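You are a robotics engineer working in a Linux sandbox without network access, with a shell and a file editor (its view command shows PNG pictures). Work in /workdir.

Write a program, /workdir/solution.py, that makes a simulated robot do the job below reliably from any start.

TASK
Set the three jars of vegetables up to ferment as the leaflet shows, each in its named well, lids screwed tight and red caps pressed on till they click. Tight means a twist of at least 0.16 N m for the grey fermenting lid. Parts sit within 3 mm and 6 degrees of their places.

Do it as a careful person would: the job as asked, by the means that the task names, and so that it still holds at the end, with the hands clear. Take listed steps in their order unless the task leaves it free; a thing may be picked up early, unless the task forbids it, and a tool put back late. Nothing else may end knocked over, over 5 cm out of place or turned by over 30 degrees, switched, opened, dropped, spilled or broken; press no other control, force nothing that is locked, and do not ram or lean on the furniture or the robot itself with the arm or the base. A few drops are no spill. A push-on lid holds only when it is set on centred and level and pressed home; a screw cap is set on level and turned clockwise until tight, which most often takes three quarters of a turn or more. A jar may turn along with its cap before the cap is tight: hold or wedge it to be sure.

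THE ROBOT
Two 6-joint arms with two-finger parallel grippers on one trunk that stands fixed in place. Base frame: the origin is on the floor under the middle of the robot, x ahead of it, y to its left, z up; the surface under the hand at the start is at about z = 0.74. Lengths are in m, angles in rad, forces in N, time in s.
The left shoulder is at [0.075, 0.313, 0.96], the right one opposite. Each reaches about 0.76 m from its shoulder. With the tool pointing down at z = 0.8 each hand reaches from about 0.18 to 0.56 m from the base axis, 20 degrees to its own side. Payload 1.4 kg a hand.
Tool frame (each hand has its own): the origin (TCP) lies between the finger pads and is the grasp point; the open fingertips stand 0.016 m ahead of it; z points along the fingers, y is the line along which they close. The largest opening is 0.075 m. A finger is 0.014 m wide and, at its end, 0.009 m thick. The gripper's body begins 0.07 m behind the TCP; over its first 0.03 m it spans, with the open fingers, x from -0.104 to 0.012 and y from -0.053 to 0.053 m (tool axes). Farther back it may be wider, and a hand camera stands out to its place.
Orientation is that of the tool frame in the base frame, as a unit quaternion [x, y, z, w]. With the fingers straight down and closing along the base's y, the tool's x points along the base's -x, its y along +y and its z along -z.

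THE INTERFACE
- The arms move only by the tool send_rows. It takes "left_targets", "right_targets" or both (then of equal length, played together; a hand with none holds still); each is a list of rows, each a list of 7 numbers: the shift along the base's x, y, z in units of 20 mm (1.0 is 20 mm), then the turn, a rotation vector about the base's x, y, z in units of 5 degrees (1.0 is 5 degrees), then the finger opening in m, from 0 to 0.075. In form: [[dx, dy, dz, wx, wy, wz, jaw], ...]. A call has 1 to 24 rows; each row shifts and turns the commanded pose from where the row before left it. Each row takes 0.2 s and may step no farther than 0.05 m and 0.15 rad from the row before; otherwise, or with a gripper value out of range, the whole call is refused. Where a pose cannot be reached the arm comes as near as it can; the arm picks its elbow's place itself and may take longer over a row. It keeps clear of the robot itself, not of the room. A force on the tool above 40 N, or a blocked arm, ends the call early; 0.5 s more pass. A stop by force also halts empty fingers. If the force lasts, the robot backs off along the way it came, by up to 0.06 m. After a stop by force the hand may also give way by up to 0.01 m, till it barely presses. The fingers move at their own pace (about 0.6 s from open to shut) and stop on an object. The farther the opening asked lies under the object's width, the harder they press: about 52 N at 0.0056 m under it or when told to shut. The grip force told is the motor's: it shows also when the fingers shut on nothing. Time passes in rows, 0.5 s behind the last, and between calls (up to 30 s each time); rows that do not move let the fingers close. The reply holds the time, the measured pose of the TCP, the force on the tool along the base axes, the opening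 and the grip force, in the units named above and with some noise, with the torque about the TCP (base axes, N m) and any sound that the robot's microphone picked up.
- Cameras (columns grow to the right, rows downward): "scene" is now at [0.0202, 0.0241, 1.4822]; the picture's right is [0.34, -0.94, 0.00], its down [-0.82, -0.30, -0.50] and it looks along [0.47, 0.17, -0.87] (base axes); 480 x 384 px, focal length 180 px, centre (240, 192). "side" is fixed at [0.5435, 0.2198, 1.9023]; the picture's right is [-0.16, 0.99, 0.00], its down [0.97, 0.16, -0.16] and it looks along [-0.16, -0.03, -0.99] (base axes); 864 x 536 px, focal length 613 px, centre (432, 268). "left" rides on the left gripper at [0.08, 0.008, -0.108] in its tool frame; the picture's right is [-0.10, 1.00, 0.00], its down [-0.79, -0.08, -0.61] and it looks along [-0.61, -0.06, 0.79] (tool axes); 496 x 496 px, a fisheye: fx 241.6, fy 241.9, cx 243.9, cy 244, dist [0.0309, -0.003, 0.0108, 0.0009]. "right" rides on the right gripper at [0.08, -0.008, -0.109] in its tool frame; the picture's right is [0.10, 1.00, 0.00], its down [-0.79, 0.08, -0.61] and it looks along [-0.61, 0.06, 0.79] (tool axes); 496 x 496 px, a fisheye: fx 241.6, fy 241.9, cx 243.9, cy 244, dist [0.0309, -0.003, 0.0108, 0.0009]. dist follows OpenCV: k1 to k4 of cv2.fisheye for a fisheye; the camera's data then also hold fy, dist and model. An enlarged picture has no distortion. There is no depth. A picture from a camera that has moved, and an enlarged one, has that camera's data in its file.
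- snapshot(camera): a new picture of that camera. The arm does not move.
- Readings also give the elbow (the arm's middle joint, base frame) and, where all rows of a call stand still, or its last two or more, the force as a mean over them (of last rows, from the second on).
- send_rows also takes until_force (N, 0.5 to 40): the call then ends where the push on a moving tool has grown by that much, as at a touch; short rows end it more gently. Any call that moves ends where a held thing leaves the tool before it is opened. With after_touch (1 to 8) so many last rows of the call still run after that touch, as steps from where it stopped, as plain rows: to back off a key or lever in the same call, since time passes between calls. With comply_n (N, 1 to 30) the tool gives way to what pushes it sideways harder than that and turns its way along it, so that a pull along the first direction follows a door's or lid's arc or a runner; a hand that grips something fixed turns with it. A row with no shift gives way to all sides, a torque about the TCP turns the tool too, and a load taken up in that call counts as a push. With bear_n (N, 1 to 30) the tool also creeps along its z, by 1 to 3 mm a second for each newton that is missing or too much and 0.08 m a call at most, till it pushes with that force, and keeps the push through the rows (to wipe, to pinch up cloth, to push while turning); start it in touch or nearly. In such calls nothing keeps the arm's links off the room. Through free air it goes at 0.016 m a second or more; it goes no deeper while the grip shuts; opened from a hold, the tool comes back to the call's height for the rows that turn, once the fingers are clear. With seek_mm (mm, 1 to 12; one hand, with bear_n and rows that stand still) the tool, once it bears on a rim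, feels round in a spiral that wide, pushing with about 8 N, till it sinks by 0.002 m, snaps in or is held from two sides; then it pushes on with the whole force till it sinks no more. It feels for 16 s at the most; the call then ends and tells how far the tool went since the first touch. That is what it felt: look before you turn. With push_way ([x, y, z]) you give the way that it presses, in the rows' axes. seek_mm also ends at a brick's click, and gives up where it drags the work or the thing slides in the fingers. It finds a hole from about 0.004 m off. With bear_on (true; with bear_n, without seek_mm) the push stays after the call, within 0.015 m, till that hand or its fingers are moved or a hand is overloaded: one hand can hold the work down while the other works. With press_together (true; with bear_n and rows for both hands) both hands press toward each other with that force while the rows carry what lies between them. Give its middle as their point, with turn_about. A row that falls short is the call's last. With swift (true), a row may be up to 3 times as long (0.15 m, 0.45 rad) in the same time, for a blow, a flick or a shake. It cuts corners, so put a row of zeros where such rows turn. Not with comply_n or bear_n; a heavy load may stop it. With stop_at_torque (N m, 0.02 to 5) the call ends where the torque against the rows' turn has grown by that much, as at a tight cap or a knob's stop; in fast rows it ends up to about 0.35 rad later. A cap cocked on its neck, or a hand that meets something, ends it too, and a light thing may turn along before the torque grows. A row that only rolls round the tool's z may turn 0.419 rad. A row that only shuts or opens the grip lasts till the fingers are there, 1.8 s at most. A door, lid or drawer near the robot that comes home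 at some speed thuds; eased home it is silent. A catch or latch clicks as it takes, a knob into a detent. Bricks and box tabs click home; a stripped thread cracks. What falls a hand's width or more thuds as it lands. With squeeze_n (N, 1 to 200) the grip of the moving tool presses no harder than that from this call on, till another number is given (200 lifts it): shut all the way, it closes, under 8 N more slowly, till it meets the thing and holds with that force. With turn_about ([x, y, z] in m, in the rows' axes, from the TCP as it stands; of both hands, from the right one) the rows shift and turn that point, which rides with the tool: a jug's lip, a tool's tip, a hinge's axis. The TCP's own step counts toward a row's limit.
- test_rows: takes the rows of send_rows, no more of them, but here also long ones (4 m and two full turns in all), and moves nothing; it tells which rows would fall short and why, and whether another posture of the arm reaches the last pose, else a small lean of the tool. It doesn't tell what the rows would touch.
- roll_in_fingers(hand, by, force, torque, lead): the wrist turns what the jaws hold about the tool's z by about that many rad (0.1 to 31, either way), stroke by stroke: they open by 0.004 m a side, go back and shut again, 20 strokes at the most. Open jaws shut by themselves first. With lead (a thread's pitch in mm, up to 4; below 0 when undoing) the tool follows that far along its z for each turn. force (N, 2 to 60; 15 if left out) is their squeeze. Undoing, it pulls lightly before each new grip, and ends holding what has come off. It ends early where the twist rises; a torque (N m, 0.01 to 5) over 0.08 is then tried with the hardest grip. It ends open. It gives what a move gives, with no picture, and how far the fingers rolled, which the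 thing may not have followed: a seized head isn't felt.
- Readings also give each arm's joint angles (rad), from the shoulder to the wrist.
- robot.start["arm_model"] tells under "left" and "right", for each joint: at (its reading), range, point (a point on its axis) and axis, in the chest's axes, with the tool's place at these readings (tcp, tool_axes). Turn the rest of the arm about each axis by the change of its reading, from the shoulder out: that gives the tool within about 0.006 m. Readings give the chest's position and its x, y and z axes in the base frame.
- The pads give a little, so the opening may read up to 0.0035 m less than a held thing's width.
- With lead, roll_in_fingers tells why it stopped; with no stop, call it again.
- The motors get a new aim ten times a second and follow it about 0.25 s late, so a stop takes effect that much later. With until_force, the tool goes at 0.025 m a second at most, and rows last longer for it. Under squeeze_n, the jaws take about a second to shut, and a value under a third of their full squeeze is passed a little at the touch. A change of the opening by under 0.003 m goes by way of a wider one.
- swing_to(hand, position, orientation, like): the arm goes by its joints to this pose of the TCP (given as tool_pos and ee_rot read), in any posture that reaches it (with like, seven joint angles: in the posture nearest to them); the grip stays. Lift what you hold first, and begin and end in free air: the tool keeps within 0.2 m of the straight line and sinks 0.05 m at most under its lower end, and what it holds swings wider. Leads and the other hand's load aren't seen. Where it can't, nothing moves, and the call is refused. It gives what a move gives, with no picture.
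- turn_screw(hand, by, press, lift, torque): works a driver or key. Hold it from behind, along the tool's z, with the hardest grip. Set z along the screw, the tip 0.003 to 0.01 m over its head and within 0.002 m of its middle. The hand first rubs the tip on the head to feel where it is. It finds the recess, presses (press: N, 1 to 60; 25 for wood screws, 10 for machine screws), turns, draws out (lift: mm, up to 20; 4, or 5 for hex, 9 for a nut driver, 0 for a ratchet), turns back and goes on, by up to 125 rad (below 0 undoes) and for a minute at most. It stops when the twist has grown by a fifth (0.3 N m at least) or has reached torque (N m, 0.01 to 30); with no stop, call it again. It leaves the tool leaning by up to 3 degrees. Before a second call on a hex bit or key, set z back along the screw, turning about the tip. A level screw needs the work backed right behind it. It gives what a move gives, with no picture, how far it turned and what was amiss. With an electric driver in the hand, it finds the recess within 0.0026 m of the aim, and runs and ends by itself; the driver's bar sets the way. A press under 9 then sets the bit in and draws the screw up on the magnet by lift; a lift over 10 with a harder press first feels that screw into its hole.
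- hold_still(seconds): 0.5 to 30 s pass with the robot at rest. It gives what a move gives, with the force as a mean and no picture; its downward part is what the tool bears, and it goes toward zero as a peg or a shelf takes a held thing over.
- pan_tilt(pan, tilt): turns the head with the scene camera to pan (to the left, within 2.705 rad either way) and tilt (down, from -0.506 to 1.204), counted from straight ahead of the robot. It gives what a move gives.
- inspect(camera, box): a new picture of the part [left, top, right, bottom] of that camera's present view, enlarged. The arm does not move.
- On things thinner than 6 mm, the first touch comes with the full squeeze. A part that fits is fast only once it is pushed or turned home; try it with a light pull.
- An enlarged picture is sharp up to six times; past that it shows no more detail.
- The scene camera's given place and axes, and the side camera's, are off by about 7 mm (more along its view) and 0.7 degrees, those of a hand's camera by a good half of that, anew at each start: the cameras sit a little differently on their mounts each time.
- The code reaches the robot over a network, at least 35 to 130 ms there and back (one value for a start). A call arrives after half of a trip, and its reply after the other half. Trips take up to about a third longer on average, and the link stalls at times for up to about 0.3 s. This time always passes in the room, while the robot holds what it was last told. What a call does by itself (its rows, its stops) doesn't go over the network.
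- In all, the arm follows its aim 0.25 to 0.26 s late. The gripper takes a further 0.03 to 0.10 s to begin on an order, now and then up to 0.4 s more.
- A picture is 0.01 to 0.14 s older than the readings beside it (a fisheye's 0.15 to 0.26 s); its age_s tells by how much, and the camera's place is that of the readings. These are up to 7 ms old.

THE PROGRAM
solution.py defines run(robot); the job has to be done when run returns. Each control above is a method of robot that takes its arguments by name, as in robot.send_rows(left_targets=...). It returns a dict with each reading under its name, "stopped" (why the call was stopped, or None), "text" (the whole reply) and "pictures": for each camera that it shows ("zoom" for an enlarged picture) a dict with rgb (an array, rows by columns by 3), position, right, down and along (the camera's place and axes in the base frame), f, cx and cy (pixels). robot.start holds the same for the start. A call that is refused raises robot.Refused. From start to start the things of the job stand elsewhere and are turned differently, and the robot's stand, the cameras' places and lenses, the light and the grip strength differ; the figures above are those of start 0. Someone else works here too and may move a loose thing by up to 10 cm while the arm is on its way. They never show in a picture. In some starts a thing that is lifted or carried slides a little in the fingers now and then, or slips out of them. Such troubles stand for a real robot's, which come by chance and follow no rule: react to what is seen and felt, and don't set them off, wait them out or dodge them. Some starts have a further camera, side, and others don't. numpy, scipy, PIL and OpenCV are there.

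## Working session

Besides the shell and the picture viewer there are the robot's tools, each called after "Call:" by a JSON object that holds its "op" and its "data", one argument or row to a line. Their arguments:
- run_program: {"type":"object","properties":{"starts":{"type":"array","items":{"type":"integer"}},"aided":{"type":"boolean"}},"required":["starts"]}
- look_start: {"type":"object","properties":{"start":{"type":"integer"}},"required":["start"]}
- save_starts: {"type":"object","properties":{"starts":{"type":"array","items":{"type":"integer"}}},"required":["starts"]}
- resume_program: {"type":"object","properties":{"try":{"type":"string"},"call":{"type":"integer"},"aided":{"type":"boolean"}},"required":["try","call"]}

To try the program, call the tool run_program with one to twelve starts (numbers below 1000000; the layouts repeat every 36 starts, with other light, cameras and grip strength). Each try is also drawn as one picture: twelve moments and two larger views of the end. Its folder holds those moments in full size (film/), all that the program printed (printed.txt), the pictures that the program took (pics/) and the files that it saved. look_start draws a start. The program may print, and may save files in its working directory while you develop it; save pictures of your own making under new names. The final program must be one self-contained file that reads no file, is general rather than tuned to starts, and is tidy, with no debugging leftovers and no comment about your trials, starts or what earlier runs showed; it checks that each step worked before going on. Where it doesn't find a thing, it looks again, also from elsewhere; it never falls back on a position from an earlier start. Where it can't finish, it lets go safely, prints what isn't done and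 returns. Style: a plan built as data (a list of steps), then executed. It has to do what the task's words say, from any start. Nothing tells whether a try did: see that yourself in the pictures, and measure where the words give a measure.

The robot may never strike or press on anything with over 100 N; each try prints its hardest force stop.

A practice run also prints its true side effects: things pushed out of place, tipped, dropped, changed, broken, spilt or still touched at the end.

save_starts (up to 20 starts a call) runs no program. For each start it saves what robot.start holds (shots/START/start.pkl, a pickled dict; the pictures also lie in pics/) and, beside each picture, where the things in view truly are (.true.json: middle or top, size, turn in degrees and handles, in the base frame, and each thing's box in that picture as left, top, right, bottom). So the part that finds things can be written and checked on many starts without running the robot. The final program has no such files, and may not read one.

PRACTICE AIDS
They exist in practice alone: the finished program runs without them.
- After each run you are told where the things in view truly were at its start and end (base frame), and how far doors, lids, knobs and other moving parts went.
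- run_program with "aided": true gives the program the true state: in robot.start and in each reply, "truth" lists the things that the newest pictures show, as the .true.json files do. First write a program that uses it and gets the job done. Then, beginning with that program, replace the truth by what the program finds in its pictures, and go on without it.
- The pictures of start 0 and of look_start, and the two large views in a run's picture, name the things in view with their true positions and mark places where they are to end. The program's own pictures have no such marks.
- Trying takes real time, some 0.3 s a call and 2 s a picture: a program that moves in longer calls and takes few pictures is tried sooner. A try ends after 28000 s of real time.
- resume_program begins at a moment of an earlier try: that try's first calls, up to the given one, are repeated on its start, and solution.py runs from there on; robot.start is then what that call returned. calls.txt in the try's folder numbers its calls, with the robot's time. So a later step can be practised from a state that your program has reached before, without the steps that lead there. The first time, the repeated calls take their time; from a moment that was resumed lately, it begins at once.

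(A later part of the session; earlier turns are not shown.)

Call:
{"op": "run_program", "data": {
  "starts": [9,45,81,22,58,94],
  "aided": true
}}

```text
start 9: the program ran to its end; ended at 195 s after 101 calls; force stops 0; side effects: none; picture: runs/035_start9/film.png
truly, at the start (base frame, m): fermenting jar stand middle [0.482, 0.117, 0.754], turned -89.0 degrees; kraut jar middle [0.748, 0.387, 0.792], turned 84.0 degrees; stoneware weight middle [0.388, 0.282, 0.755], turned 90.0 degrees; clear airlock middle [0.607, 0.147, 0.774], turned -28.0 degrees; yellow airlock float middle [0.576, 0.096, 0.755], turned 84.0 degrees; beet jar middle [0.536, 0.366, 0.792], turned -84.0 degrees; stoneware weight middle [0.579, 0.275, 0.755], turned -59.0 degrees; clear airlock middle [0.797, -0.182, 0.774], turned -80.0 degrees; yellow airlock float middle [0.527, -0.22, 0.755], turned 117.0 degrees; carrot jar middle [0.632, 0.375, 0.792], turned 86.0 degrees; stoneware weight middle [0.419, 0.592, 0.755], turned -129.0 degrees; clear airlock middle [0.578, -0.399, 0.774], turned 151.0 degrees; yellow airlock float middle [0.392, -0.327, 0.755], turned 135.0 degrees; grey fermenting lid middle [0.518, 0.586, 0.754], turned 103.0 degrees; red airlock cap middle [0.733, -0.185, 0.746], turned 105.0 degrees; grey fermenting lid middle [0.476, -0.14, 0.754], turned -14.0 degrees
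truly, at the end (base frame, m): fermenting jar stand middle [0.482, 0.117, 0.754], turned -89.0 degrees; kraut jar middle [0.459, 0.474, 0.792], turned 85.0 degrees; stoneware weight middle [0.388, 0.282, 0.755], turned 90.0 degrees; clear airlock middle [0.607, 0.147, 0.774], turned -28.0 degrees; yellow airlock float middle [0.576, 0.096, 0.755], turned 84.0 degrees; beet jar middle [0.536, 0.366, 0.792], turned -84.0 degrees; stoneware weight middle [0.579, 0.275, 0.755], turned -59.0 degrees; clear airlock middle [0.509, -0.258, 0.757], turned -60.0 degrees; yellow airlock float middle [0.537, -0.211, 0.755], turned 124.0 degrees; carrot jar middle [0.632, 0.375, 0.792], turned 86.0 degrees; stoneware weight middle [0.419, 0.592, 0.755], turned -129.0 degrees; clear airlock middle [0.578, -0.399, 0.774], turned 151.0 degrees; yellow airlock float middle [0.392, -0.327, 0.755], turned 135.0 degrees; grey fermenting lid middle [0.518, 0.586, 0.754], turned 103.0 degrees; red airlock cap middle [0.403, -0.096, 0.746], turned 126.0 degrees; grey fermenting lid middle [0.476, -0.14, 0.754], turned -14.0 degrees
undone 0

start 45: the program ran to its end; ended at 197 s after 98 calls; force stops 0; side effects: none; picture: runs/035_start45/film.png
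truly, at the start (base frame, m): fermenting jar stand middle [0.482, 0.117, 0.754], turned -89.0 degrees; kraut jar middle [0.748, 0.387, 0.792], turned 84.0 degrees; stoneware weight middle [0.388, 0.282, 0.755], turned 90.0 degrees; clear airlock middle [0.607, 0.147, 0.774], turned -28.0 degrees; yellow airlock float middle [0.576, 0.096, 0.755], turned 84.0 degrees; beet jar middle [0.536, 0.366, 0.792], turned -84.0 degrees; stoneware weight middle [0.579, 0.275, 0.755], turned -59.0 degrees; clear airlock middle [0.797, -0.182, 0.774], turned -80.0 degrees; yellow airlock float middle [0.527, -0.22, 0.755], turned 117.0 degrees; carrot jar middle [0.632, 0.375, 0.792], turned 86.0 degrees; stoneware weight middle [0.419, 0.592, 0.755], turned -129.0 degrees; clear airlock middle [0.578, -0.399, 0.774], turned 151.0 degrees; yellow airlock float middle [0.392, -0.327, 0.755], turned 135.0 degrees; grey fermenting lid middle [0.518, 0.586, 0.754], turned 103.0 degrees; red airlock cap middle [0.733, -0.185, 0.746], turned 105.0 degrees; grey fermenting lid middle [0.476, -0.14, 0.754], turned -14.0 degrees
truly, at the end (base frame, m): fermenting jar stand middle [0.482, 0.117, 0.754], turned -89.0 degrees; kraut jar middle [0.511, 0.48, 0.792], turned 84.0 degrees; stoneware weight middle [0.388, 0.282, 0.755], turned 90.0 degrees; clear airlock middle [0.607, 0.147, 0.774], turned -28.0 degrees; yellow airlock float middle [0.576, 0.096, 0.755], turned 84.0 degrees; beet jar middle [0.536, 0.366, 0.792], turned -84.0 degrees; stoneware weight middle [0.579, 0.275, 0.755], turned -59.0 degrees; clear airlock middle [0.477, -0.433, 0.774], turned -124.0 degrees; yellow airlock float middle [0.527, -0.22, 0.755], turned 117.0 degrees; carrot jar middle [0.632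, 0.375, 0.792], turned 86.0 degrees; stoneware weight middle [0.419, 0.592, 0.755], turned -129.0 degrees; clear airlock middle [0.578, -0.399, 0.774], turned 151.0 degrees; yellow airlock float middle [0.392, -0.327, 0.755], turned 135.0 degrees; grey fermenting lid middle [0.518, 0.586, 0.754], turned 103.0 degrees; red airlock cap middle [0.403, -0.087, 0.746], turned 128.0 degrees; grey fermenting lid middle [0.476, -0.14, 0.754], turned -14.0 degrees
undone 0

start 81: the program ran to its end; ended at 194 s after 97 calls; force stops 0; side effects: none; picture: runs/035_start81/film.png
truly, at the start (base frame, m): fermenting jar stand middle [0.482, 0.117, 0.754], turned -89.0 degrees; kraut jar middle [0.748, 0.387, 0.792], turned 84.0 degrees; stoneware weight middle [0.388, 0.282, 0.755], turned 90.0 degrees; clear airlock middle [0.607, 0.147, 0.774], turned -28.0 degrees; yellow airlock float middle [0.576, 0.096, 0.755], turned 84.0 degrees; beet jar middle [0.536, 0.366, 0.792], turned -84.0 degrees; stoneware weight middle [0.579, 0.275, 0.755], turned -59.0 degrees; clear airlock middle [0.797, -0.182, 0.774], turned -80.0 degrees; yellow airlock float middle [0.527, -0.22, 0.755], turned 117.0 degrees; carrot jar middle [0.632, 0.375, 0.792], turned 86.0 degrees; stoneware weight middle [0.419, 0.592, 0.755], turned -129.0 degrees; clear airlock middle [0.578, -0.399, 0.774], turned 151.0 degrees; yellow airlock float middle [0.392, -0.327, 0.755], turned 135.0 degrees; grey fermenting lid middle [0.518, 0.586, 0.754], turned 103.0 degrees; red airlock cap middle [0.733, -0.185, 0.746], turned 105.0 degrees; grey fermenting lid middle [0.476, -0.14, 0.754], turned -14.0 degrees
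truly, at the end (base frame, m): fermenting jar stand middle [0.482, 0.117, 0.754], turned -89.0 degrees; kraut jar middle [0.458, 0.462, 0.792], turned 84.0 degrees; stoneware weight middle [0.388, 0.282, 0.755], turned 90.0 degrees; clear airlock middle [0.607, 0.147, 0.774], turned -28.0 degrees; yellow airlock float middle [0.576, 0.096, 0.755], turned 84.0 degrees; beet jar middle [0.536, 0.366, 0.792], turned -84.0 degrees; stoneware weight middle [0.579, 0.275, 0.755], turned -59.0 degrees; clear airlock middle [0.44, -0.245, 0.757], turned -90.0 degrees; yellow airlock float middle [0.529, -0.222, 0.755], turned 116.0 degrees; carrot jar middle [0.632, 0.375, 0.792], turned 86.0 degrees; stoneware weight middle [0.419, 0.592, 0.755], turned -129.0 degrees; clear airlock middle [0.578, -0.399, 0.774], turned 151.0 degrees; yellow airlock float middle [0.392, -0.327, 0.755], turned 135.0 degrees; grey fermenting lid middle [0.518, 0.586, 0.754], turned 103.0 degrees; red airlock cap middle [0.41, -0.091, 0.746], turned 127.0 degrees; grey fermenting lid middle [0.476, -0.14, 0.754], turned -14.0 degrees
undone 0

start 22: the program ran to its end; ended at 213 s after 103 calls; force stops 0; side effects: none; picture: runs/035_start22/film.png
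truly, at the start (base frame, m): fermenting jar stand middle [0.369, 0.174, 0.754], turned 85.0 degrees; kraut jar middle [0.472, 0.453, 0.792], turned 85.0 degrees; stoneware weight middle [0.393, 0.596, 0.755], turned 25.0 degrees; clear airlock middle [0.659, -0.134, 0.757], turned -83.0 degrees; yellow airlock float middle [0.513, -0.3, 0.755], turned -106.0 degrees; beet jar middle [0.523, 0.35, 0.792], turned -93.0 degrees; stoneware weight middle [0.362, 0.444, 0.755], turned -108.0 degrees; clear airlock middle [0.372, -0.364, 0.774], turned 21.0 degrees; yellow airlock float middle [0.724, -0.216, 0.755], turned -76.0 degrees; carrot jar middle [0.519, 0.574, 0.792], turned -20.0 degrees; stoneware weight middle [0.574, 0.47, 0.755], turned 154.0 degrees; clear airlock middle [0.765, -0.154, 0.757], turned -123.0 degrees; yellow airlock float middle [0.583, 0.036, 0.755], turned -172.0 degrees; grey fermenting lid middle [0.523, 0.239, 0.754], turned 2.0 degrees; red airlock cap middle [0.436, -0.171, 0.746], turned -79.0 degrees; grey fermenting lid middle [0.495, 0.143, 0.754], turned -60.0 degrees
truly, at the end (base frame, m): fermenting jar stand middle [0.369, 0.174, 0.754], turned 85.0 degrees; kraut jar middle [0.472, 0.453, 0.792], turned 85.0 degrees; stoneware weight middle [0.393, 0.596, 0.755], turned 25.0 degrees; clear airlock middle [0.659, -0.133, 0.757], turned -83.0 degrees; yellow airlock float middle [0.513, -0.3, 0.755], turned -106.0 degrees; beet jar middle [0.523, 0.35, 0.792], turned -93.0 degrees; stoneware weight middle [0.362, 0.444, 0.755], turned -108.0 degrees; clear airlock middle [0.372, -0.364, 0.774], turned 21.0 degrees; yellow airlock float middle [0.373, -0.059, 0.755], turned -45.0 degrees; carrot jar middle [0.519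, 0.574, 0.792], turned -20.0 degrees; stoneware weight middle [0.574, 0.47, 0.755], turned 154.0 degrees; clear airlock middle [0.79, -0.146, 0.757], turned -123.0 degrees; yellow airlock float middle [0.583, 0.036, 0.755], turned -172.0 degrees; grey fermenting lid middle [0.523, 0.239, 0.754], turned 2.0 degrees; red airlock cap middle [0.436, -0.171, 0.746], turned -79.0 degrees; grey fermenting lid middle [0.495, 0.143, 0.754], turned -60.0 degrees
undone 0

start 58: the program ran to its end; ended at 205 s after 101 calls; force stops 0; side effects: none; picture: runs/035_start58/film.png
truly, at the start (base frame, m): fermenting jar stand middle [0.369, 0.174, 0.754], turned 85.0 degrees; kraut jar middle [0.472, 0.453, 0.792], turned 85.0 degrees; stoneware weight middle [0.393, 0.596, 0.755], turned 25.0 degrees; clear airlock middle [0.659, -0.134, 0.757], turned -83.0 degrees; yellow airlock float middle [0.513, -0.3, 0.755], turned -106.0 degrees; beet jar middle [0.523, 0.35, 0.792], turned -93.0 degrees; stoneware weight middle [0.362, 0.444, 0.755], turned -108.0 degrees; clear airlock middle [0.372, -0.364, 0.774], turned 21.0 degrees; yellow airlock float middle [0.724, -0.216, 0.755], turned -76.0 degrees; carrot jar middle [0.519, 0.574, 0.792], turned -20.0 degrees; stoneware weight middle [0.574, 0.47, 0.755], turned 154.0 degrees; clear airlock middle [0.765, -0.154, 0.757], turned -123.0 degrees; yellow airlock float middle [0.583, 0.036, 0.755], turned -172.0 degrees; grey fermenting lid middle [0.523, 0.239, 0.754], turned 2.0 degrees; red airlock cap middle [0.436, -0.171, 0.746], turned -79.0 degrees; grey fermenting lid middle [0.495, 0.143, 0.754], turned -60.0 degrees
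truly, at the end (base frame, m): fermenting jar stand middle [0.369, 0.174, 0.754], turned 85.0 degrees; kraut jar middle [0.472, 0.453, 0.792], turned 85.0 degrees; stoneware weight middle [0.393, 0.596, 0.755], turned 25.0 degrees; clear airlock middle [0.659, -0.135, 0.757], turned -82.0 degrees; yellow airlock float middle [0.513, -0.3, 0.755], turned -106.0 degrees; beet jar middle [0.523, 0.35, 0.792], turned -93.0 degrees; stoneware weight middle [0.362, 0.444, 0.755], turned -108.0 degrees; clear airlock middle [0.372, -0.364, 0.774], turned 21.0 degrees; yellow airlock float middle [0.52, 0.062, 0.755], turned -45.0 degrees; carrot jar middle [0.519, 0.574, 0.792], turned -20.0 degrees; stoneware weight middle [0.574, 0.47, 0.755], turned 154.0 degrees; clear airlock middle [0.79, -0.142, 0.757], turned -127.0 degrees; yellow airlock float middle [0.583, 0.036, 0.755], turned -172.0 degrees; grey fermenting lid middle [0.523, 0.239, 0.754], turned 2.0 degrees; red airlock cap middle [0.436, -0.171, 0.746], turned -79.0 degrees; grey fermenting lid middle [0.495, 0.143, 0.754], turned -60.0 degrees
undone 0

start 94: the program ran to its end; ended at 176 s after 85 calls; force stops 0; side effects: none; picture: runs/035_start94/film.png
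truly, at the start (base frame, m): fermenting jar stand middle [0.369, 0.174, 0.754], turned 85.0 degrees; kraut jar middle [0.472, 0.453, 0.792], turned 85.0 degrees; stoneware weight middle [0.393, 0.596, 0.755], turned 25.0 degrees; clear airlock middle [0.659, -0.134, 0.757], turned -83.0 degrees; yellow airlock float middle [0.513, -0.3, 0.755], turned -106.0 degrees; beet jar middle [0.523, 0.35, 0.792], turned -93.0 degrees; stoneware weight middle [0.362, 0.444, 0.755], turned -108.0 degrees; clear airlock middle [0.372, -0.364, 0.774], turned 21.0 degrees; yellow airlock float middle [0.724, -0.216, 0.755], turned -76.0 degrees; carrot jar middle [0.519, 0.574, 0.792], turned -20.0 degrees; stoneware weight middle [0.574, 0.47, 0.755], turned 154.0 degrees; clear airlock middle [0.765, -0.154, 0.757], turned -123.0 degrees; yellow airlock float middle [0.583, 0.036, 0.755], turned -172.0 degrees; grey fermenting lid middle [0.523, 0.239, 0.754], turned 2.0 degrees; red airlock cap middle [0.436, -0.171, 0.746], turned -79.0 degrees; grey fermenting lid middle [0.495, 0.143, 0.754], turned -60.0 degrees
truly, at the end (base frame, m): fermenting jar stand middle [0.369, 0.174, 0.754], turned 85.0 degrees; kraut jar middle [0.472, 0.453, 0.792], turned 85.0 degrees; stoneware weight middle [0.393, 0.596, 0.755], turned 25.0 degrees; clear airlock middle [0.659, -0.134, 0.757], turned -82.0 degrees; yellow airlock float middle [0.513, -0.3, 0.755], turned -106.0 degrees; beet jar middle [0.523, 0.35, 0.792], turned -93.0 degrees; stoneware weight middle [0.362, 0.444, 0.755], turned -108.0 degrees; clear airlock middle [0.372, -0.364, 0.774], turned 21.0 degrees; yellow airlock float middle [0.724, -0.216, 0.755], turned -76.0 degrees; carrot jar middle [0.519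, 0.574, 0.792], turned -20.0 degrees; stoneware weight middle [0.574, 0.47, 0.755], turned 154.0 degrees; clear airlock middle [0.811, -0.105, 0.757], turned 54.0 degrees; yellow airlock float middle [0.583, 0.036, 0.755], turned -172.0 degrees; grey fermenting lid middle [0.523, 0.239, 0.754], turned 2.0 degrees; red airlock cap middle [0.436, -0.171, 0.746], turned -79.0 degrees; grey fermenting lid middle [0.495, 0.143, 0.754], turned -60.0 degrees
undone 0
```

```bash
cd /workdir/runs && for s in 9 45 81; do echo == $s; awk '/PICK airlock/{p=1} p' 035_start$s/log.txt | cut -c1-200 | head -40; done
```

```text
== 9
PICK airlock right at[802.7 -187.6 774.1] cost 8.80 tilt 72 short 0.0 place False
  drv 65 r n39 at[792.2 -192.1 835.1] miss[-0.2 -0.9 -0.5] F[-1.9 0.1 1.4] Tz -0.02 w 53.5  
  look 66 air:0.77 air:0.61 
  look 67 air:0.77[-1.0 -0.1 -0.9]  air-true[5.6 -5.5 0.2] lean 0.1/0
  drv 68 r n6 at[793.3 -190.6 793.4] miss[0.2 1.3 -0.3] F[-5.8 -0.9 1.2] Tz -0.03 w 53.5  
  look 69 air:0.64[0.0 1.1 -0.1]  air-true[5.6 -5.5 0.1] lean 0.1/0
  drv 70 r n1 at[793.7 -192.5 792.1] miss[0.5 -0.6 0.3] F[-5.6 -0.8 1.5] Tz -0.07 w 53.5  
  grip 71 (0.0,) -> 31.5 f 52.3 moved[0.7 1.1 2.4]
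  drv 72 r n5 at[794.0 -190.8 816.2] miss[-0.4 0.6 -3.3] F[5.8 1.1 -1.8] Tz 0.01 w 31.5  
  drv 74 r n44 at[455.0 -282.3 813.3] miss[-0.8 -1.8 -1.2] F[0.3 0.0 2.6] Tz 0.01 w 31.5  
  look 75 sta:0.83 flo:0.91 lid:0.77 flo:0.76 cap:0.80 lid:0.87 air:0.52[1.9 -1.2 2.9] air:0.76 
  look 76 air:MISS  air*-true[0.7 -5.5 -1.1] lean 0.6/5
  look 77 air:MISS  air*-true[0.7 -5.5 -1.1] lean 0.6/5
  look 78 air:MISS  air*-true[0.6 -5.5 -1.1] lean 0.6/5
  drv 79 r n6 at[456.9 -280.0 798.5] miss[0.8 0.5 0.1] F[-1.0 1.4 2.5] Tz -0.04 w 31.5  
  drv 80 r n2 at[457.1 -278.8 792.8] miss[-0.4 1.2 -0.7] F[-0.6 0.2 1.8] Tz 0.03 w 31.5 p0  foot 738.3 true 465 -274 775 -102 5
  grip 81 (0.0538,) -> 53.6 f 0.0 moved[1.2 -1.0 0.6]
  drv 82 r n11 at[460.1 -279.2 841.2] miss[1.8 0.7 3.9] F[1.8 0.6 -1.4] Tz -0.02 w 53.6  
  look 83 air:MISS 
  LOSE airlock [465.3 -278.2 774.0]
TROUBLE Trouble('the airlock does not stay where it was set') at ['make_room:2233', 'relocate:2134', 'put_down:2193', 'set_on_table:2185']
PRINT make room: the airlock does not stay where it was set
STEP make room (recover) try 1 call 83 cpu 29 wall 148
  drv 84 r n11 at[460.8 -278.1 888.1] miss[0.4 0.7 1.3] F[0.4 -0.6 -1.0] Tz 0.01 w 53.6  
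  drv 86 r n39 at[97.3 -619.9 1013.3] miss[-0.4 -0.7 -1.5] F[-0.4 1.8 -1.8] Tz 0.02 w 53.6  
  look 88 lea:1.00[-0.0 -0.1 0.5] sta:0.94[0.0 0.0 -0.0] rac:0.96[0.0 -0.0 0.0]  sta-true[5.6 -4.1 -0.2] lean 0.1/0
  look 94 rac:0.94 cap:0.95 cap:1.00 flo:1.00[9.7 9.4 0.0] flo:1.00 lid:0.90 lid:0.96 air:0.74 
  look 94 lea:0.95 sta:0.91 rac:0.83 wel:0.99 wel:1.00 wel:0.97 jar:0.82 jar:0.77 cap:0.98 cap:0.99 flo:0.99 wei:0.72 wei:0.85 lid:0.95 air:0.83 
  look 94 sta:0.99 jar:0.78 jar:0.82 jar:0.81 wei:0.84 wei:0.87 wei:0.82 lid:0.85 
  look 94 lea:1.00 rac:0.97 cap:0.98 flo:1.00 lid:0.97 air:0.77 
  look 94 lea:0.86 sta:0.97 rac:0.89 wel:1.00 wel:1.00 flo:0.99 wei:0.86 lid:0.92 air:0.85 
  look 94 lea:1.00 jar:0.84 jar:0.84 jar:0.86 wei:0.82 lid:0.89 
  SURVEY missing ['airlock']
  drv 95 r n18 at[430.1 -349.6 931.7] miss[-1.1 1.4 -1.5] F[1.1 -0.1 1.0] Tz -0.05 w 74.5  
  look 96 flo:0.90 flo:0.97 lid:0.88 cap:1.00 cap:0.93 wel:0.97 air:0.78 
  FOUND airlock [511.9 -263.3 756.7] lean 90 [0.9 0.5 -0.0] share 0.58 [2.9 -5.3 -0.3]
STEP make room  try 1 call 100 cpu 39 wall 178
  drv 101 r n18 at[96.3 -618.9 1017.0] miss[-0.3 2.1 1.3] F[0.5 -0.9 -1.2] Tz 0.02 w 74.5  
END kraut 
END beet 
== 45
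PICK airlock right at[789.2 -186.6 774.0] cost 2.95 tilt 66 short 0.005 place ('[376.7 161.2 740.0]', '[0.0 0.0 1.0]')
  drv 39 l n31 at[107.4 615.3 1014.0] miss[-0.7 3.7 0.7] F[-0.5 -0.9 -0.6] Tz 0.01 w 75.1  
  drv 41 r n28 at[430.0 -11.5 952.7] miss[-2.7 6.0 0.7] F[-1.2 -1.4 -0.7] Tz 0.04 w 75.0  
  look 43 sta:0.86 cap:0.91 lid:0.93 flo:0.95 cap:0.99 lid:0.88 flo:0.97 wei:0.84 cap:0.99 wel:1.00 wel:1.00 wel:0.99 air:0.53 
  drv 44 r n19 at[757.1 -193.8 947.3] miss[2.0 -1.9 0.6] F[-5.9 -0.2 -0.2] Tz -0.03 w 54.1  
  look 45 air:0.85[2.9 10.4 4.3] 
  drv 46 r n7 at[758.5 -191.6 807.2] miss[-16.7 -2.8 -39.7] F[-6.1 -0.6 1.2] Tz 0.01 w 54.1  
  look 47 cap:0.96[1.6 2.9 1.4] air:0.65 
  look 48 air:0.74[-2.2 -0.2 -2.1]  air-true[-7.8 -4.4 -0.4] lean 0.0/0
TROUBLE Hindered('the right arm does not reach') at ['make_room:2233', 'relocate:2136', 'pick:2107', 'reach_for:2099', 'settle:1377', 'glide:1358', 'line_to:1353']
PRINT make room: the right arm does not reach
STEP make room (recover) try 1 call 48 cpu 22 wall 89
  drv 50 r n45 at[83.0 -620.3 1025.9] miss[-1.6 1.6 1.1] F[0.5 1.3 -0.7] Tz -0.04 w 54.1  
  look 52 lea:1.00[0.1 -0.2 0.6] sta:1.00[-0.0 -0.0 0.0] rac:0.83[-0.0 -0.1 0.0]  sta-true[-8.0 -3.4 -0.2] lean 0.1/0
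  look 58 rac:0.97 cap:0.95 cap:1.00 flo:1.00 flo:0.97 lid:0.92 air:0.85 
  look 58 lea:0.98 sta:0.95 rac:0.87 wel:0.99 wel:1.00 wel:1.00 jar:0.84 jar:0.90 cap:0.99 flo:0.95 wei:0.91 wei:0.87 lid:0.96 lid:1.00 air:0.83 
  look 58 sta:0.98 wel:1.00 jar:0.79 jar:0.84 jar:0.76 wei:0.87 wei:0.82 wei:0.91 lid:1.00 
  look 58 lea:1.00 rac:0.97 cap:0.96 cap:1.00 flo:0.97 lid:0.98 air:0.76 air:0.83 
  look 58 lea:0.85 sta:0.99 rac:0.97 wel:1.00 wel:1.00 flo:0.96 wei:0.86 lid:0.99 air:0.89 
  look 58 lea:1.00 jar:0.80 jar:0.83 jar:0.83 wei:0.83 lid:1.00 
  SURVEY missing []
STEP make room  try 1 call 58 cpu 25 wall 101
PICK cap right at[725.6 -190.0 746.4] cost 1.48 tilt 50 short 0.0 place ('[391.7 -93.8 740.0]', '[0.0 0.0 1.0]')
  drv 60 r n38 at[717.2 -190.0 795.9] miss[-0.2 1.3 0.0] F[-6.1 -0.9 1.2] Tz 0.02 w 60.8  
  look 61 cap:1.00 air:0.75 
  look 62 cap:0.92[-1.3 -0.2 0.6]  cap-true[-7.5 -5.2 0.3] lean 0.1/0
  drv 63 r n1 at[718.4 -193.0 795.4] miss[1.1 -1.4 -0.6] F[2.5 0.8 -1.1] Tz -0.02 w 60.8  
  drv 64 r n7 at[716.6 -192.5 756.6] miss[-0.5 -0.9 -1.2] F[-4.9 -0.8 1.5] Tz -0.01 w 60.8  
  look 65 cap:0.76[-0.3 0.8 0.4]  cap-true[-7.5 -5.1 0.3] lean 0.1/0
  drv 66 r n1 at[717.0 -191.6 756.0] miss[-0.2 -0.2 0.1] F[-1.1 -0.9 2.5] Tz 0.09 w 60.8  
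  grip 67 (0.0,) -> 39.3 f 52.8 moved[2.6 0.3 1.1]
  drv 68 r n4 at[721.2 -191.2 779.7] miss[1.6 0.1 -2.3] F[5.2 0.5 -1.8] Tz -0.01 w 39.3  
  drv 70 r n37 at[384.7 -96.7 777.3] miss[-1.4 0.6 0.5] F[-0.3 -0.2 1.7] Tz -0.02 w 39.3  
  look 71 sta:0.72[3.2 1.7 3.2] cap:0.93 cap:0.82 lid:0.56 flo:0.99 cap:0.94 wei:0.90 wel:0.77 wel:0.72 wel:0.75 
  look 72 cap:0.86[0.2 0.1 0.3]  cap*-true[-10.1 -5.1 0.2] lean 0.2/0
  drv 73 r n5 at[386.7 -97.6 761.5] miss[0.6 -0.4 0.8] F[-0.8 -0.5 2.2] Tz -0.01 w 39.3  
  drv 74 r n2 at[387.6 -97.6 756.4] miss[0.8 -0.1 0.7] F[-1.7 -0.1 4.1] Tz -0.05 w 39.4 p0  foot 739.8 true 403 -87 746 128 0
  grip 75 (0.06080000000000001,) -> 60.5 f 0.0 moved[-0.3 -0.1 -0.5]
  drv 76 r n9 at[389.9 -97.1 798.4] miss[2.7 0.6 2.5] F[2.5 0.7 -2.7] Tz 0.04 w 60.5  
  look 77 cap:0.87[0.0 0.4 0.4]  cap-true[-9.5 -6.7 0.1] lean 0.0/0
== 81
PICK airlock right at[793.3 -187.9 774.0] cost 8.82 tilt 72 short 0.0 place False
  drv 69 r n38 at[782.9 -192.3 836.9] miss[-0.5 -0.7 0.5] F[-2.1 -0.3 1.1] Tz -0.06 w 53.5  
  look 70 lid:0.52[1.6 -2.0 -4.5] air:0.69[-0.1 -3.2 4.3] air:0.57[-0.5 0.1 3.1] 
  look 71 air:0.80[-0.5 0.6 -0.8]  air-true[-3.9 -5.9 0.1] lean 0.1/0
  drv 72 r n6 at[784.4 -192.1 794.3] miss[0.7 0.2 0.7] F[-0.2 1.4 0.8] Tz -0.03 w 53.5  
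  look 73 air:0.60[0.2 -0.3 -0.0]  air-true[-4.9 -4.9 0.1] lean 0.1/0
  drv 74 r n1 at[784.2 -192.4 792.4] miss[0.5 -0.2 0.8] F[-6.2 -0.6 2.2] Tz -0.04 w 53.5  
  grip 75 (0.0,) -> 32.1 f 52.5 moved[1.5 1.4 3.8]
  drv 76 r n5 at[785.2 -190.5 818.7] miss[-0.5 0.6 -2.5] F[4.1 0.4 -2.0] Tz 0.00 w 32.1  
  drv 79 r n50 at[452.6 -428.1 814.4] miss[-1.0 -1.1 -1.2] F[0.8 -0.4 1.0] Tz 0.04 w 32.1  
  look 80 air:0.62[-11.2 2.5 -9.5] air:0.62[-1.0 -2.9 2.0] 
  look 81 air:0.50[0.9 -0.6 -1.0]  air*-true[-2.9 -7.4 0.5] lean 10.4/0
TROUBLE Hindered('the right arm does not reach') at ['make_room:2233', 'relocate:2134', 'put_down:2193', 'set_on_table:2174', 'glide:1358', 'line_to:1353']
PRINT make room: the right arm does not reach
STEP make room (recover) try 1 call 81 cpu 29 wall 142
  grip 82 (0.0,) -> 32.1 f 53.4 moved[-0.9 -0.2 0.5]
  drv 83 r n10 at[453.3 -425.5 860.6] miss[1.5 0.3 2.3] F[0.2 -1.0 -0.9] Tz -0.01 w 32.1  
STEP make room  try 1 call 83 cpu 29 wall 144
  drv 84 r n7 at[453.1 -425.3 885.9] miss[-0.2 0.2 0.2] F[0.0 -0.1 -2.2] Tz -0.02 w 32.1  
  drv 86 r n47 at[463.7 -248.1 789.3] miss[0.2 1.0 0.7] F[0.4 -0.5 -0.2] Tz 0.04 w 32.1  
  look 87 sta:0.79[-4.1 0.7 -1.0] flo:0.99 lid:0.87 cap:0.91 cap:0.66 flo:0.78 wel:0.96 air:0.57 air:0.78 air:0.57 
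  look 88 air:0.48[-0.5 -0.3 0.5]  air*-true[-5.8 -7.2 -0.6] lean 89.1/79
  drv 89 r n4 at[464.2 -248.5 773.0] miss[0.7 0.3 0.5] F[-1.3 -0.6 1.5] Tz 0.01 w 32.1  
  drv 90 r n2 at[463.3 -248.5 769.6] miss[-1.0 -0.0 2.4] F[-3.0 -0.2 4.3] Tz 0.01 w 32.1 p0  foot 758.7 true 437 -241 759 -94 80
  drv 91 r n1 at[462.9 -248.6 769.4] miss[-0.4 -0.2 2.7] F[-2.6 -0.4 4.1] Tz -0.00 w 32.1 p0  foot 758.9 true 436 -241 759 -94 80
  drv 92 r n1 at[462.4 -248.8 769.0] miss[-0.6 -0.2 2.8] F[-3.4 -0.4 4.5] Tz -0.00 w 32.1 p0  foot 758.8 true 436 -241 759 -93 80
  grip 93 (0.0538,) -> 53.8 f 0.1 moved[-2.0 -0.1 -0.1]
  drv 94 r n6 at[459.3 -249.3 811.7] miss[-0.9 -0.4 -1.2] F[1.8 -0.4 -0.5] Tz 0.02 w 53.8  
  look 95 air:0.59[4.5 -3.6 1.5]  air-true[-7.5 -6.3 0.0] lean 90.0/90
  drv 97 r n30 at[88.2 -628.5 1021.2] miss[-0.4 0.2 0.3] F[0.4 -1.5 0.0] Tz -0.05 w 53.8  
END kraut 
END beet 
END carrot 
UNDONE [] calls 97 cpu 37 wall 175
```

```bash
cd /workdir/runs && for s in 22 58 94; do echo == $s; grep -A16 -E "(PICK|DRAG) airlock" 035_start$s/log.txt | cut -c1-200 | head -40; done
```

```text
== 22
PICK airlock right at[766.3 -158.7 757.3] cost 6.71 tilt 128 short 0.0 place False
  drv 63 r n28 at[735.6 -145.5 818.8] miss[-0.3 1.6 0.8] F[-5.1 -1.4 1.1] Tz 0.02 w 30.1  
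  look 64 flo:0.99 air:0.66 air:0.68 
  look 65 air:0.75[0.4 -0.4 0.1]  air-true[3.2 -4.3 0.2] lean 90.0/90
  RESTS 66 airlock False now 367@90/0.75 | -34@0/0.16 -32@180/0.15 401@90/0.75 true tilt 90
  drv 67 r n7 at[739.6 -146.1 768.7] miss[1.6 0.4 3.7] F[-9.0 -1.5 5.4] Tz -0.02 w 29.9  
  look 68 air:0.66[6.0 3.7 -0.7]  air-true[2.7 -5.2 0.1] lean 90.0/90
  drv 69 r n7 at[747.8 -144.8 768.8] miss[4.2 -2.0 5.9] F[-9.4 -2.9 6.9] Tz 0.02 w 29.9  
  drv 70 r n2 at[747.7 -143.8 769.6] miss[4.1 -0.9 6.7] F[0.0 -2.6 5.0] Tz -0.01 w 29.8  
  drv 71 r n3 at[747.5 -143.9 768.8] miss[4.0 -0.9 5.9] F[-4.0 -2.8 8.9] Tz -0.06 w 29.8  
  drv 72 r n2 at[747.5 -143.5 769.7] miss[4.0 -0.5 6.9] F[-1.3 -2.8 6.0] Tz 0.02 w 29.9  
  grip 73 (0.0,) -> 0.0 f 44.0 moved[-3.9 2.3 -5.7]
TROUBLE Hindered('the fingers shut to 0.0000 m on the airlock') at ['make_room:2233', 'relocate:2133', 'pick:2108', 'take_up:2145']
PRINT make room: the fingers shut to 0.0000 m on the airlock
STEP make room (recover) try 1 call 73 cpu 60 wall 169
  drv 74 r n6 at[740.0 -140.2 799.1] miss[-3.7 1.0 -9.9] F[4.0 0.9 -1.8] Tz -0.01 w 0.0  
  drv 76 r n47 at[96.6 -634.7 1025.4] miss[0.7 1.9 -1.3] F[0.8 -2.1 1.4] Tz -0.05 w 0.0  
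== 58
PICK airlock right at[767.1 -145.7 757.2] cost 6.73 tilt 128 short 0.0 place False
  drv 59 r n28 at[738.0 -135.6 819.1] miss[1.1 -1.6 1.2] F[-5.4 -1.0 0.7] Tz 0.00 w 29.6  
  look 60 flo:0.99 air:0.73 air:0.65 
  look 61 air:0.71[-0.9 -0.4 0.3]  air-true[3.0 8.1 0.2] lean 89.9/90
  RESTS 62 airlock False now 347@90/0.73 | -69@0/0.09 -41@180/0.19 381@90/0.73 true tilt 90
  drv 63 r n4 at[737.9 -134.5 818.4] miss[0.2 -0.2 0.4] F[-2.0 0.3 0.8] Tz -0.02 w 29.6  
  drv 64 r n7 at[738.3 -135.3 768.3] miss[0.5 -1.1 3.3] F[-8.8 -1.8 6.1] Tz 0.00 w 29.3  
  look 65 air:0.66[5.7 5.0 -1.2]  air-true[2.3 7.9 0.0] lean 90.0/90
  drv 66 r n3 at[745.7 -130.5 768.7] miss[3.2 -0.9 6.0] F[-9.7 -4.8 7.8] Tz -0.00 w 29.3  
  drv 67 r n2 at[745.9 -130.1 767.9] miss[2.9 -0.6 5.2] F[-8.8 -4.0 8.7] Tz -0.01 w 29.3  
  drv 68 r n2 at[746.2 -130.0 767.9] miss[3.3 -0.5 5.2] F[-8.3 -4.2 9.6] Tz -0.09 w 29.2  
  grip 69 (0.0,) -> 0.0 f 40.6 moved[-4.7 1.4 -9.4]
TROUBLE Hindered('the fingers shut to 0.0000 m on the airlock') at ['make_room:2233', 'relocate:2133', 'pick:2108', 'take_up:2145']
PRINT make room: the fingers shut to 0.0000 m on the airlock
STEP make room (recover) try 1 call 69 cpu 53 wall 158
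  drv 70 r n6 at[739.8 -128.1 796.1] miss[-1.7 0.5 -7.4] F[4.8 1.3 -1.9] Tz 0.04 w 0.0  
  drv 72 r n47 at[98.1 -628.7 1025.4] miss[0.1 1.1 0.0] F[-0.3 -2.6 0.8] Tz -0.04 w 0.0  
== 94
PICK airlock right at[761.6 -160.1 757.2] cost 6.73 tilt 128 short 0.0 place False
  drv 58 r n28 at[732.6 -150.2 819.4] miss[1.4 -2.0 1.5] F[-5.5 -1.7 1.3] Tz 0.01 w 30.0  
  look 59 flo:0.99 air:0.73 air:0.70 
  look 60 air:0.72[0.2 -0.4 0.1]  air-true[-2.1 -6.0 0.2] lean 89.9/90
  RESTS 61 airlock False now 356@90/0.74 | -81@0/0.13 -27@180/0.17 392@90/0.74 true tilt 90
  drv 62 r n4 at[733.6 -148.5 817.5] miss[1.0 -0.2 -0.5] F[-5.6 -0.2 0.6] Tz -0.04 w 30.0  
  drv 63 r n7 at[735.3 -148.6 768.6] miss[2.7 -0.3 3.7] F[-7.0 -2.0 6.6] Tz -0.02 w 30.0  
  look 64 air:0.66[6.2 6.3 -1.4]  air-true[-2.5 -5.3 -0.0] lean 89.9/90
  drv 65 r n3 at[741.3 -144.2 769.0] miss[3.4 -2.0 6.4] F[-5.9 -4.1 8.1] Tz -0.04 w 30.0  
  drv 66 r n2 at[741.4 -144.3 768.3] miss[3.1 -2.1 5.7] F[-6.5 -3.4 7.7] Tz -0.01 w 30.0  
  drv 67 r n2 at[742.2 -143.5 768.2] miss[3.9 -1.3 5.6] F[-11.4 -4.0 9.8] Tz -0.03 w 30.0  
  grip 68 (0.0,) -> 0.0 f 43.4 moved[-5.0 3.3 -7.6]
TROUBLE Hindered('the fingers shut to 0.0000 m on the airlock') at ['make_room:2233', 'relocate:2133', 'pick:2108', 'take_up:2145']
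PRINT make room: the fingers shut to 0.0000 m on the airlock
STEP make room (recover) try 1 call 68 cpu 50 wall 158
  drv 69 r n6 at[735.2 -139.3 798.3] miss[-2.1 0.8 -7.2] F[5.6 1.0 -0.8] Tz 0.01 w 0.0  
  drv 71 r n47 at[91.8 -635.9 1024.3] miss[0.1 1.7 -0.7] F[0.4 -1.3 0.4] Tz -0.01 w 0.0  
```

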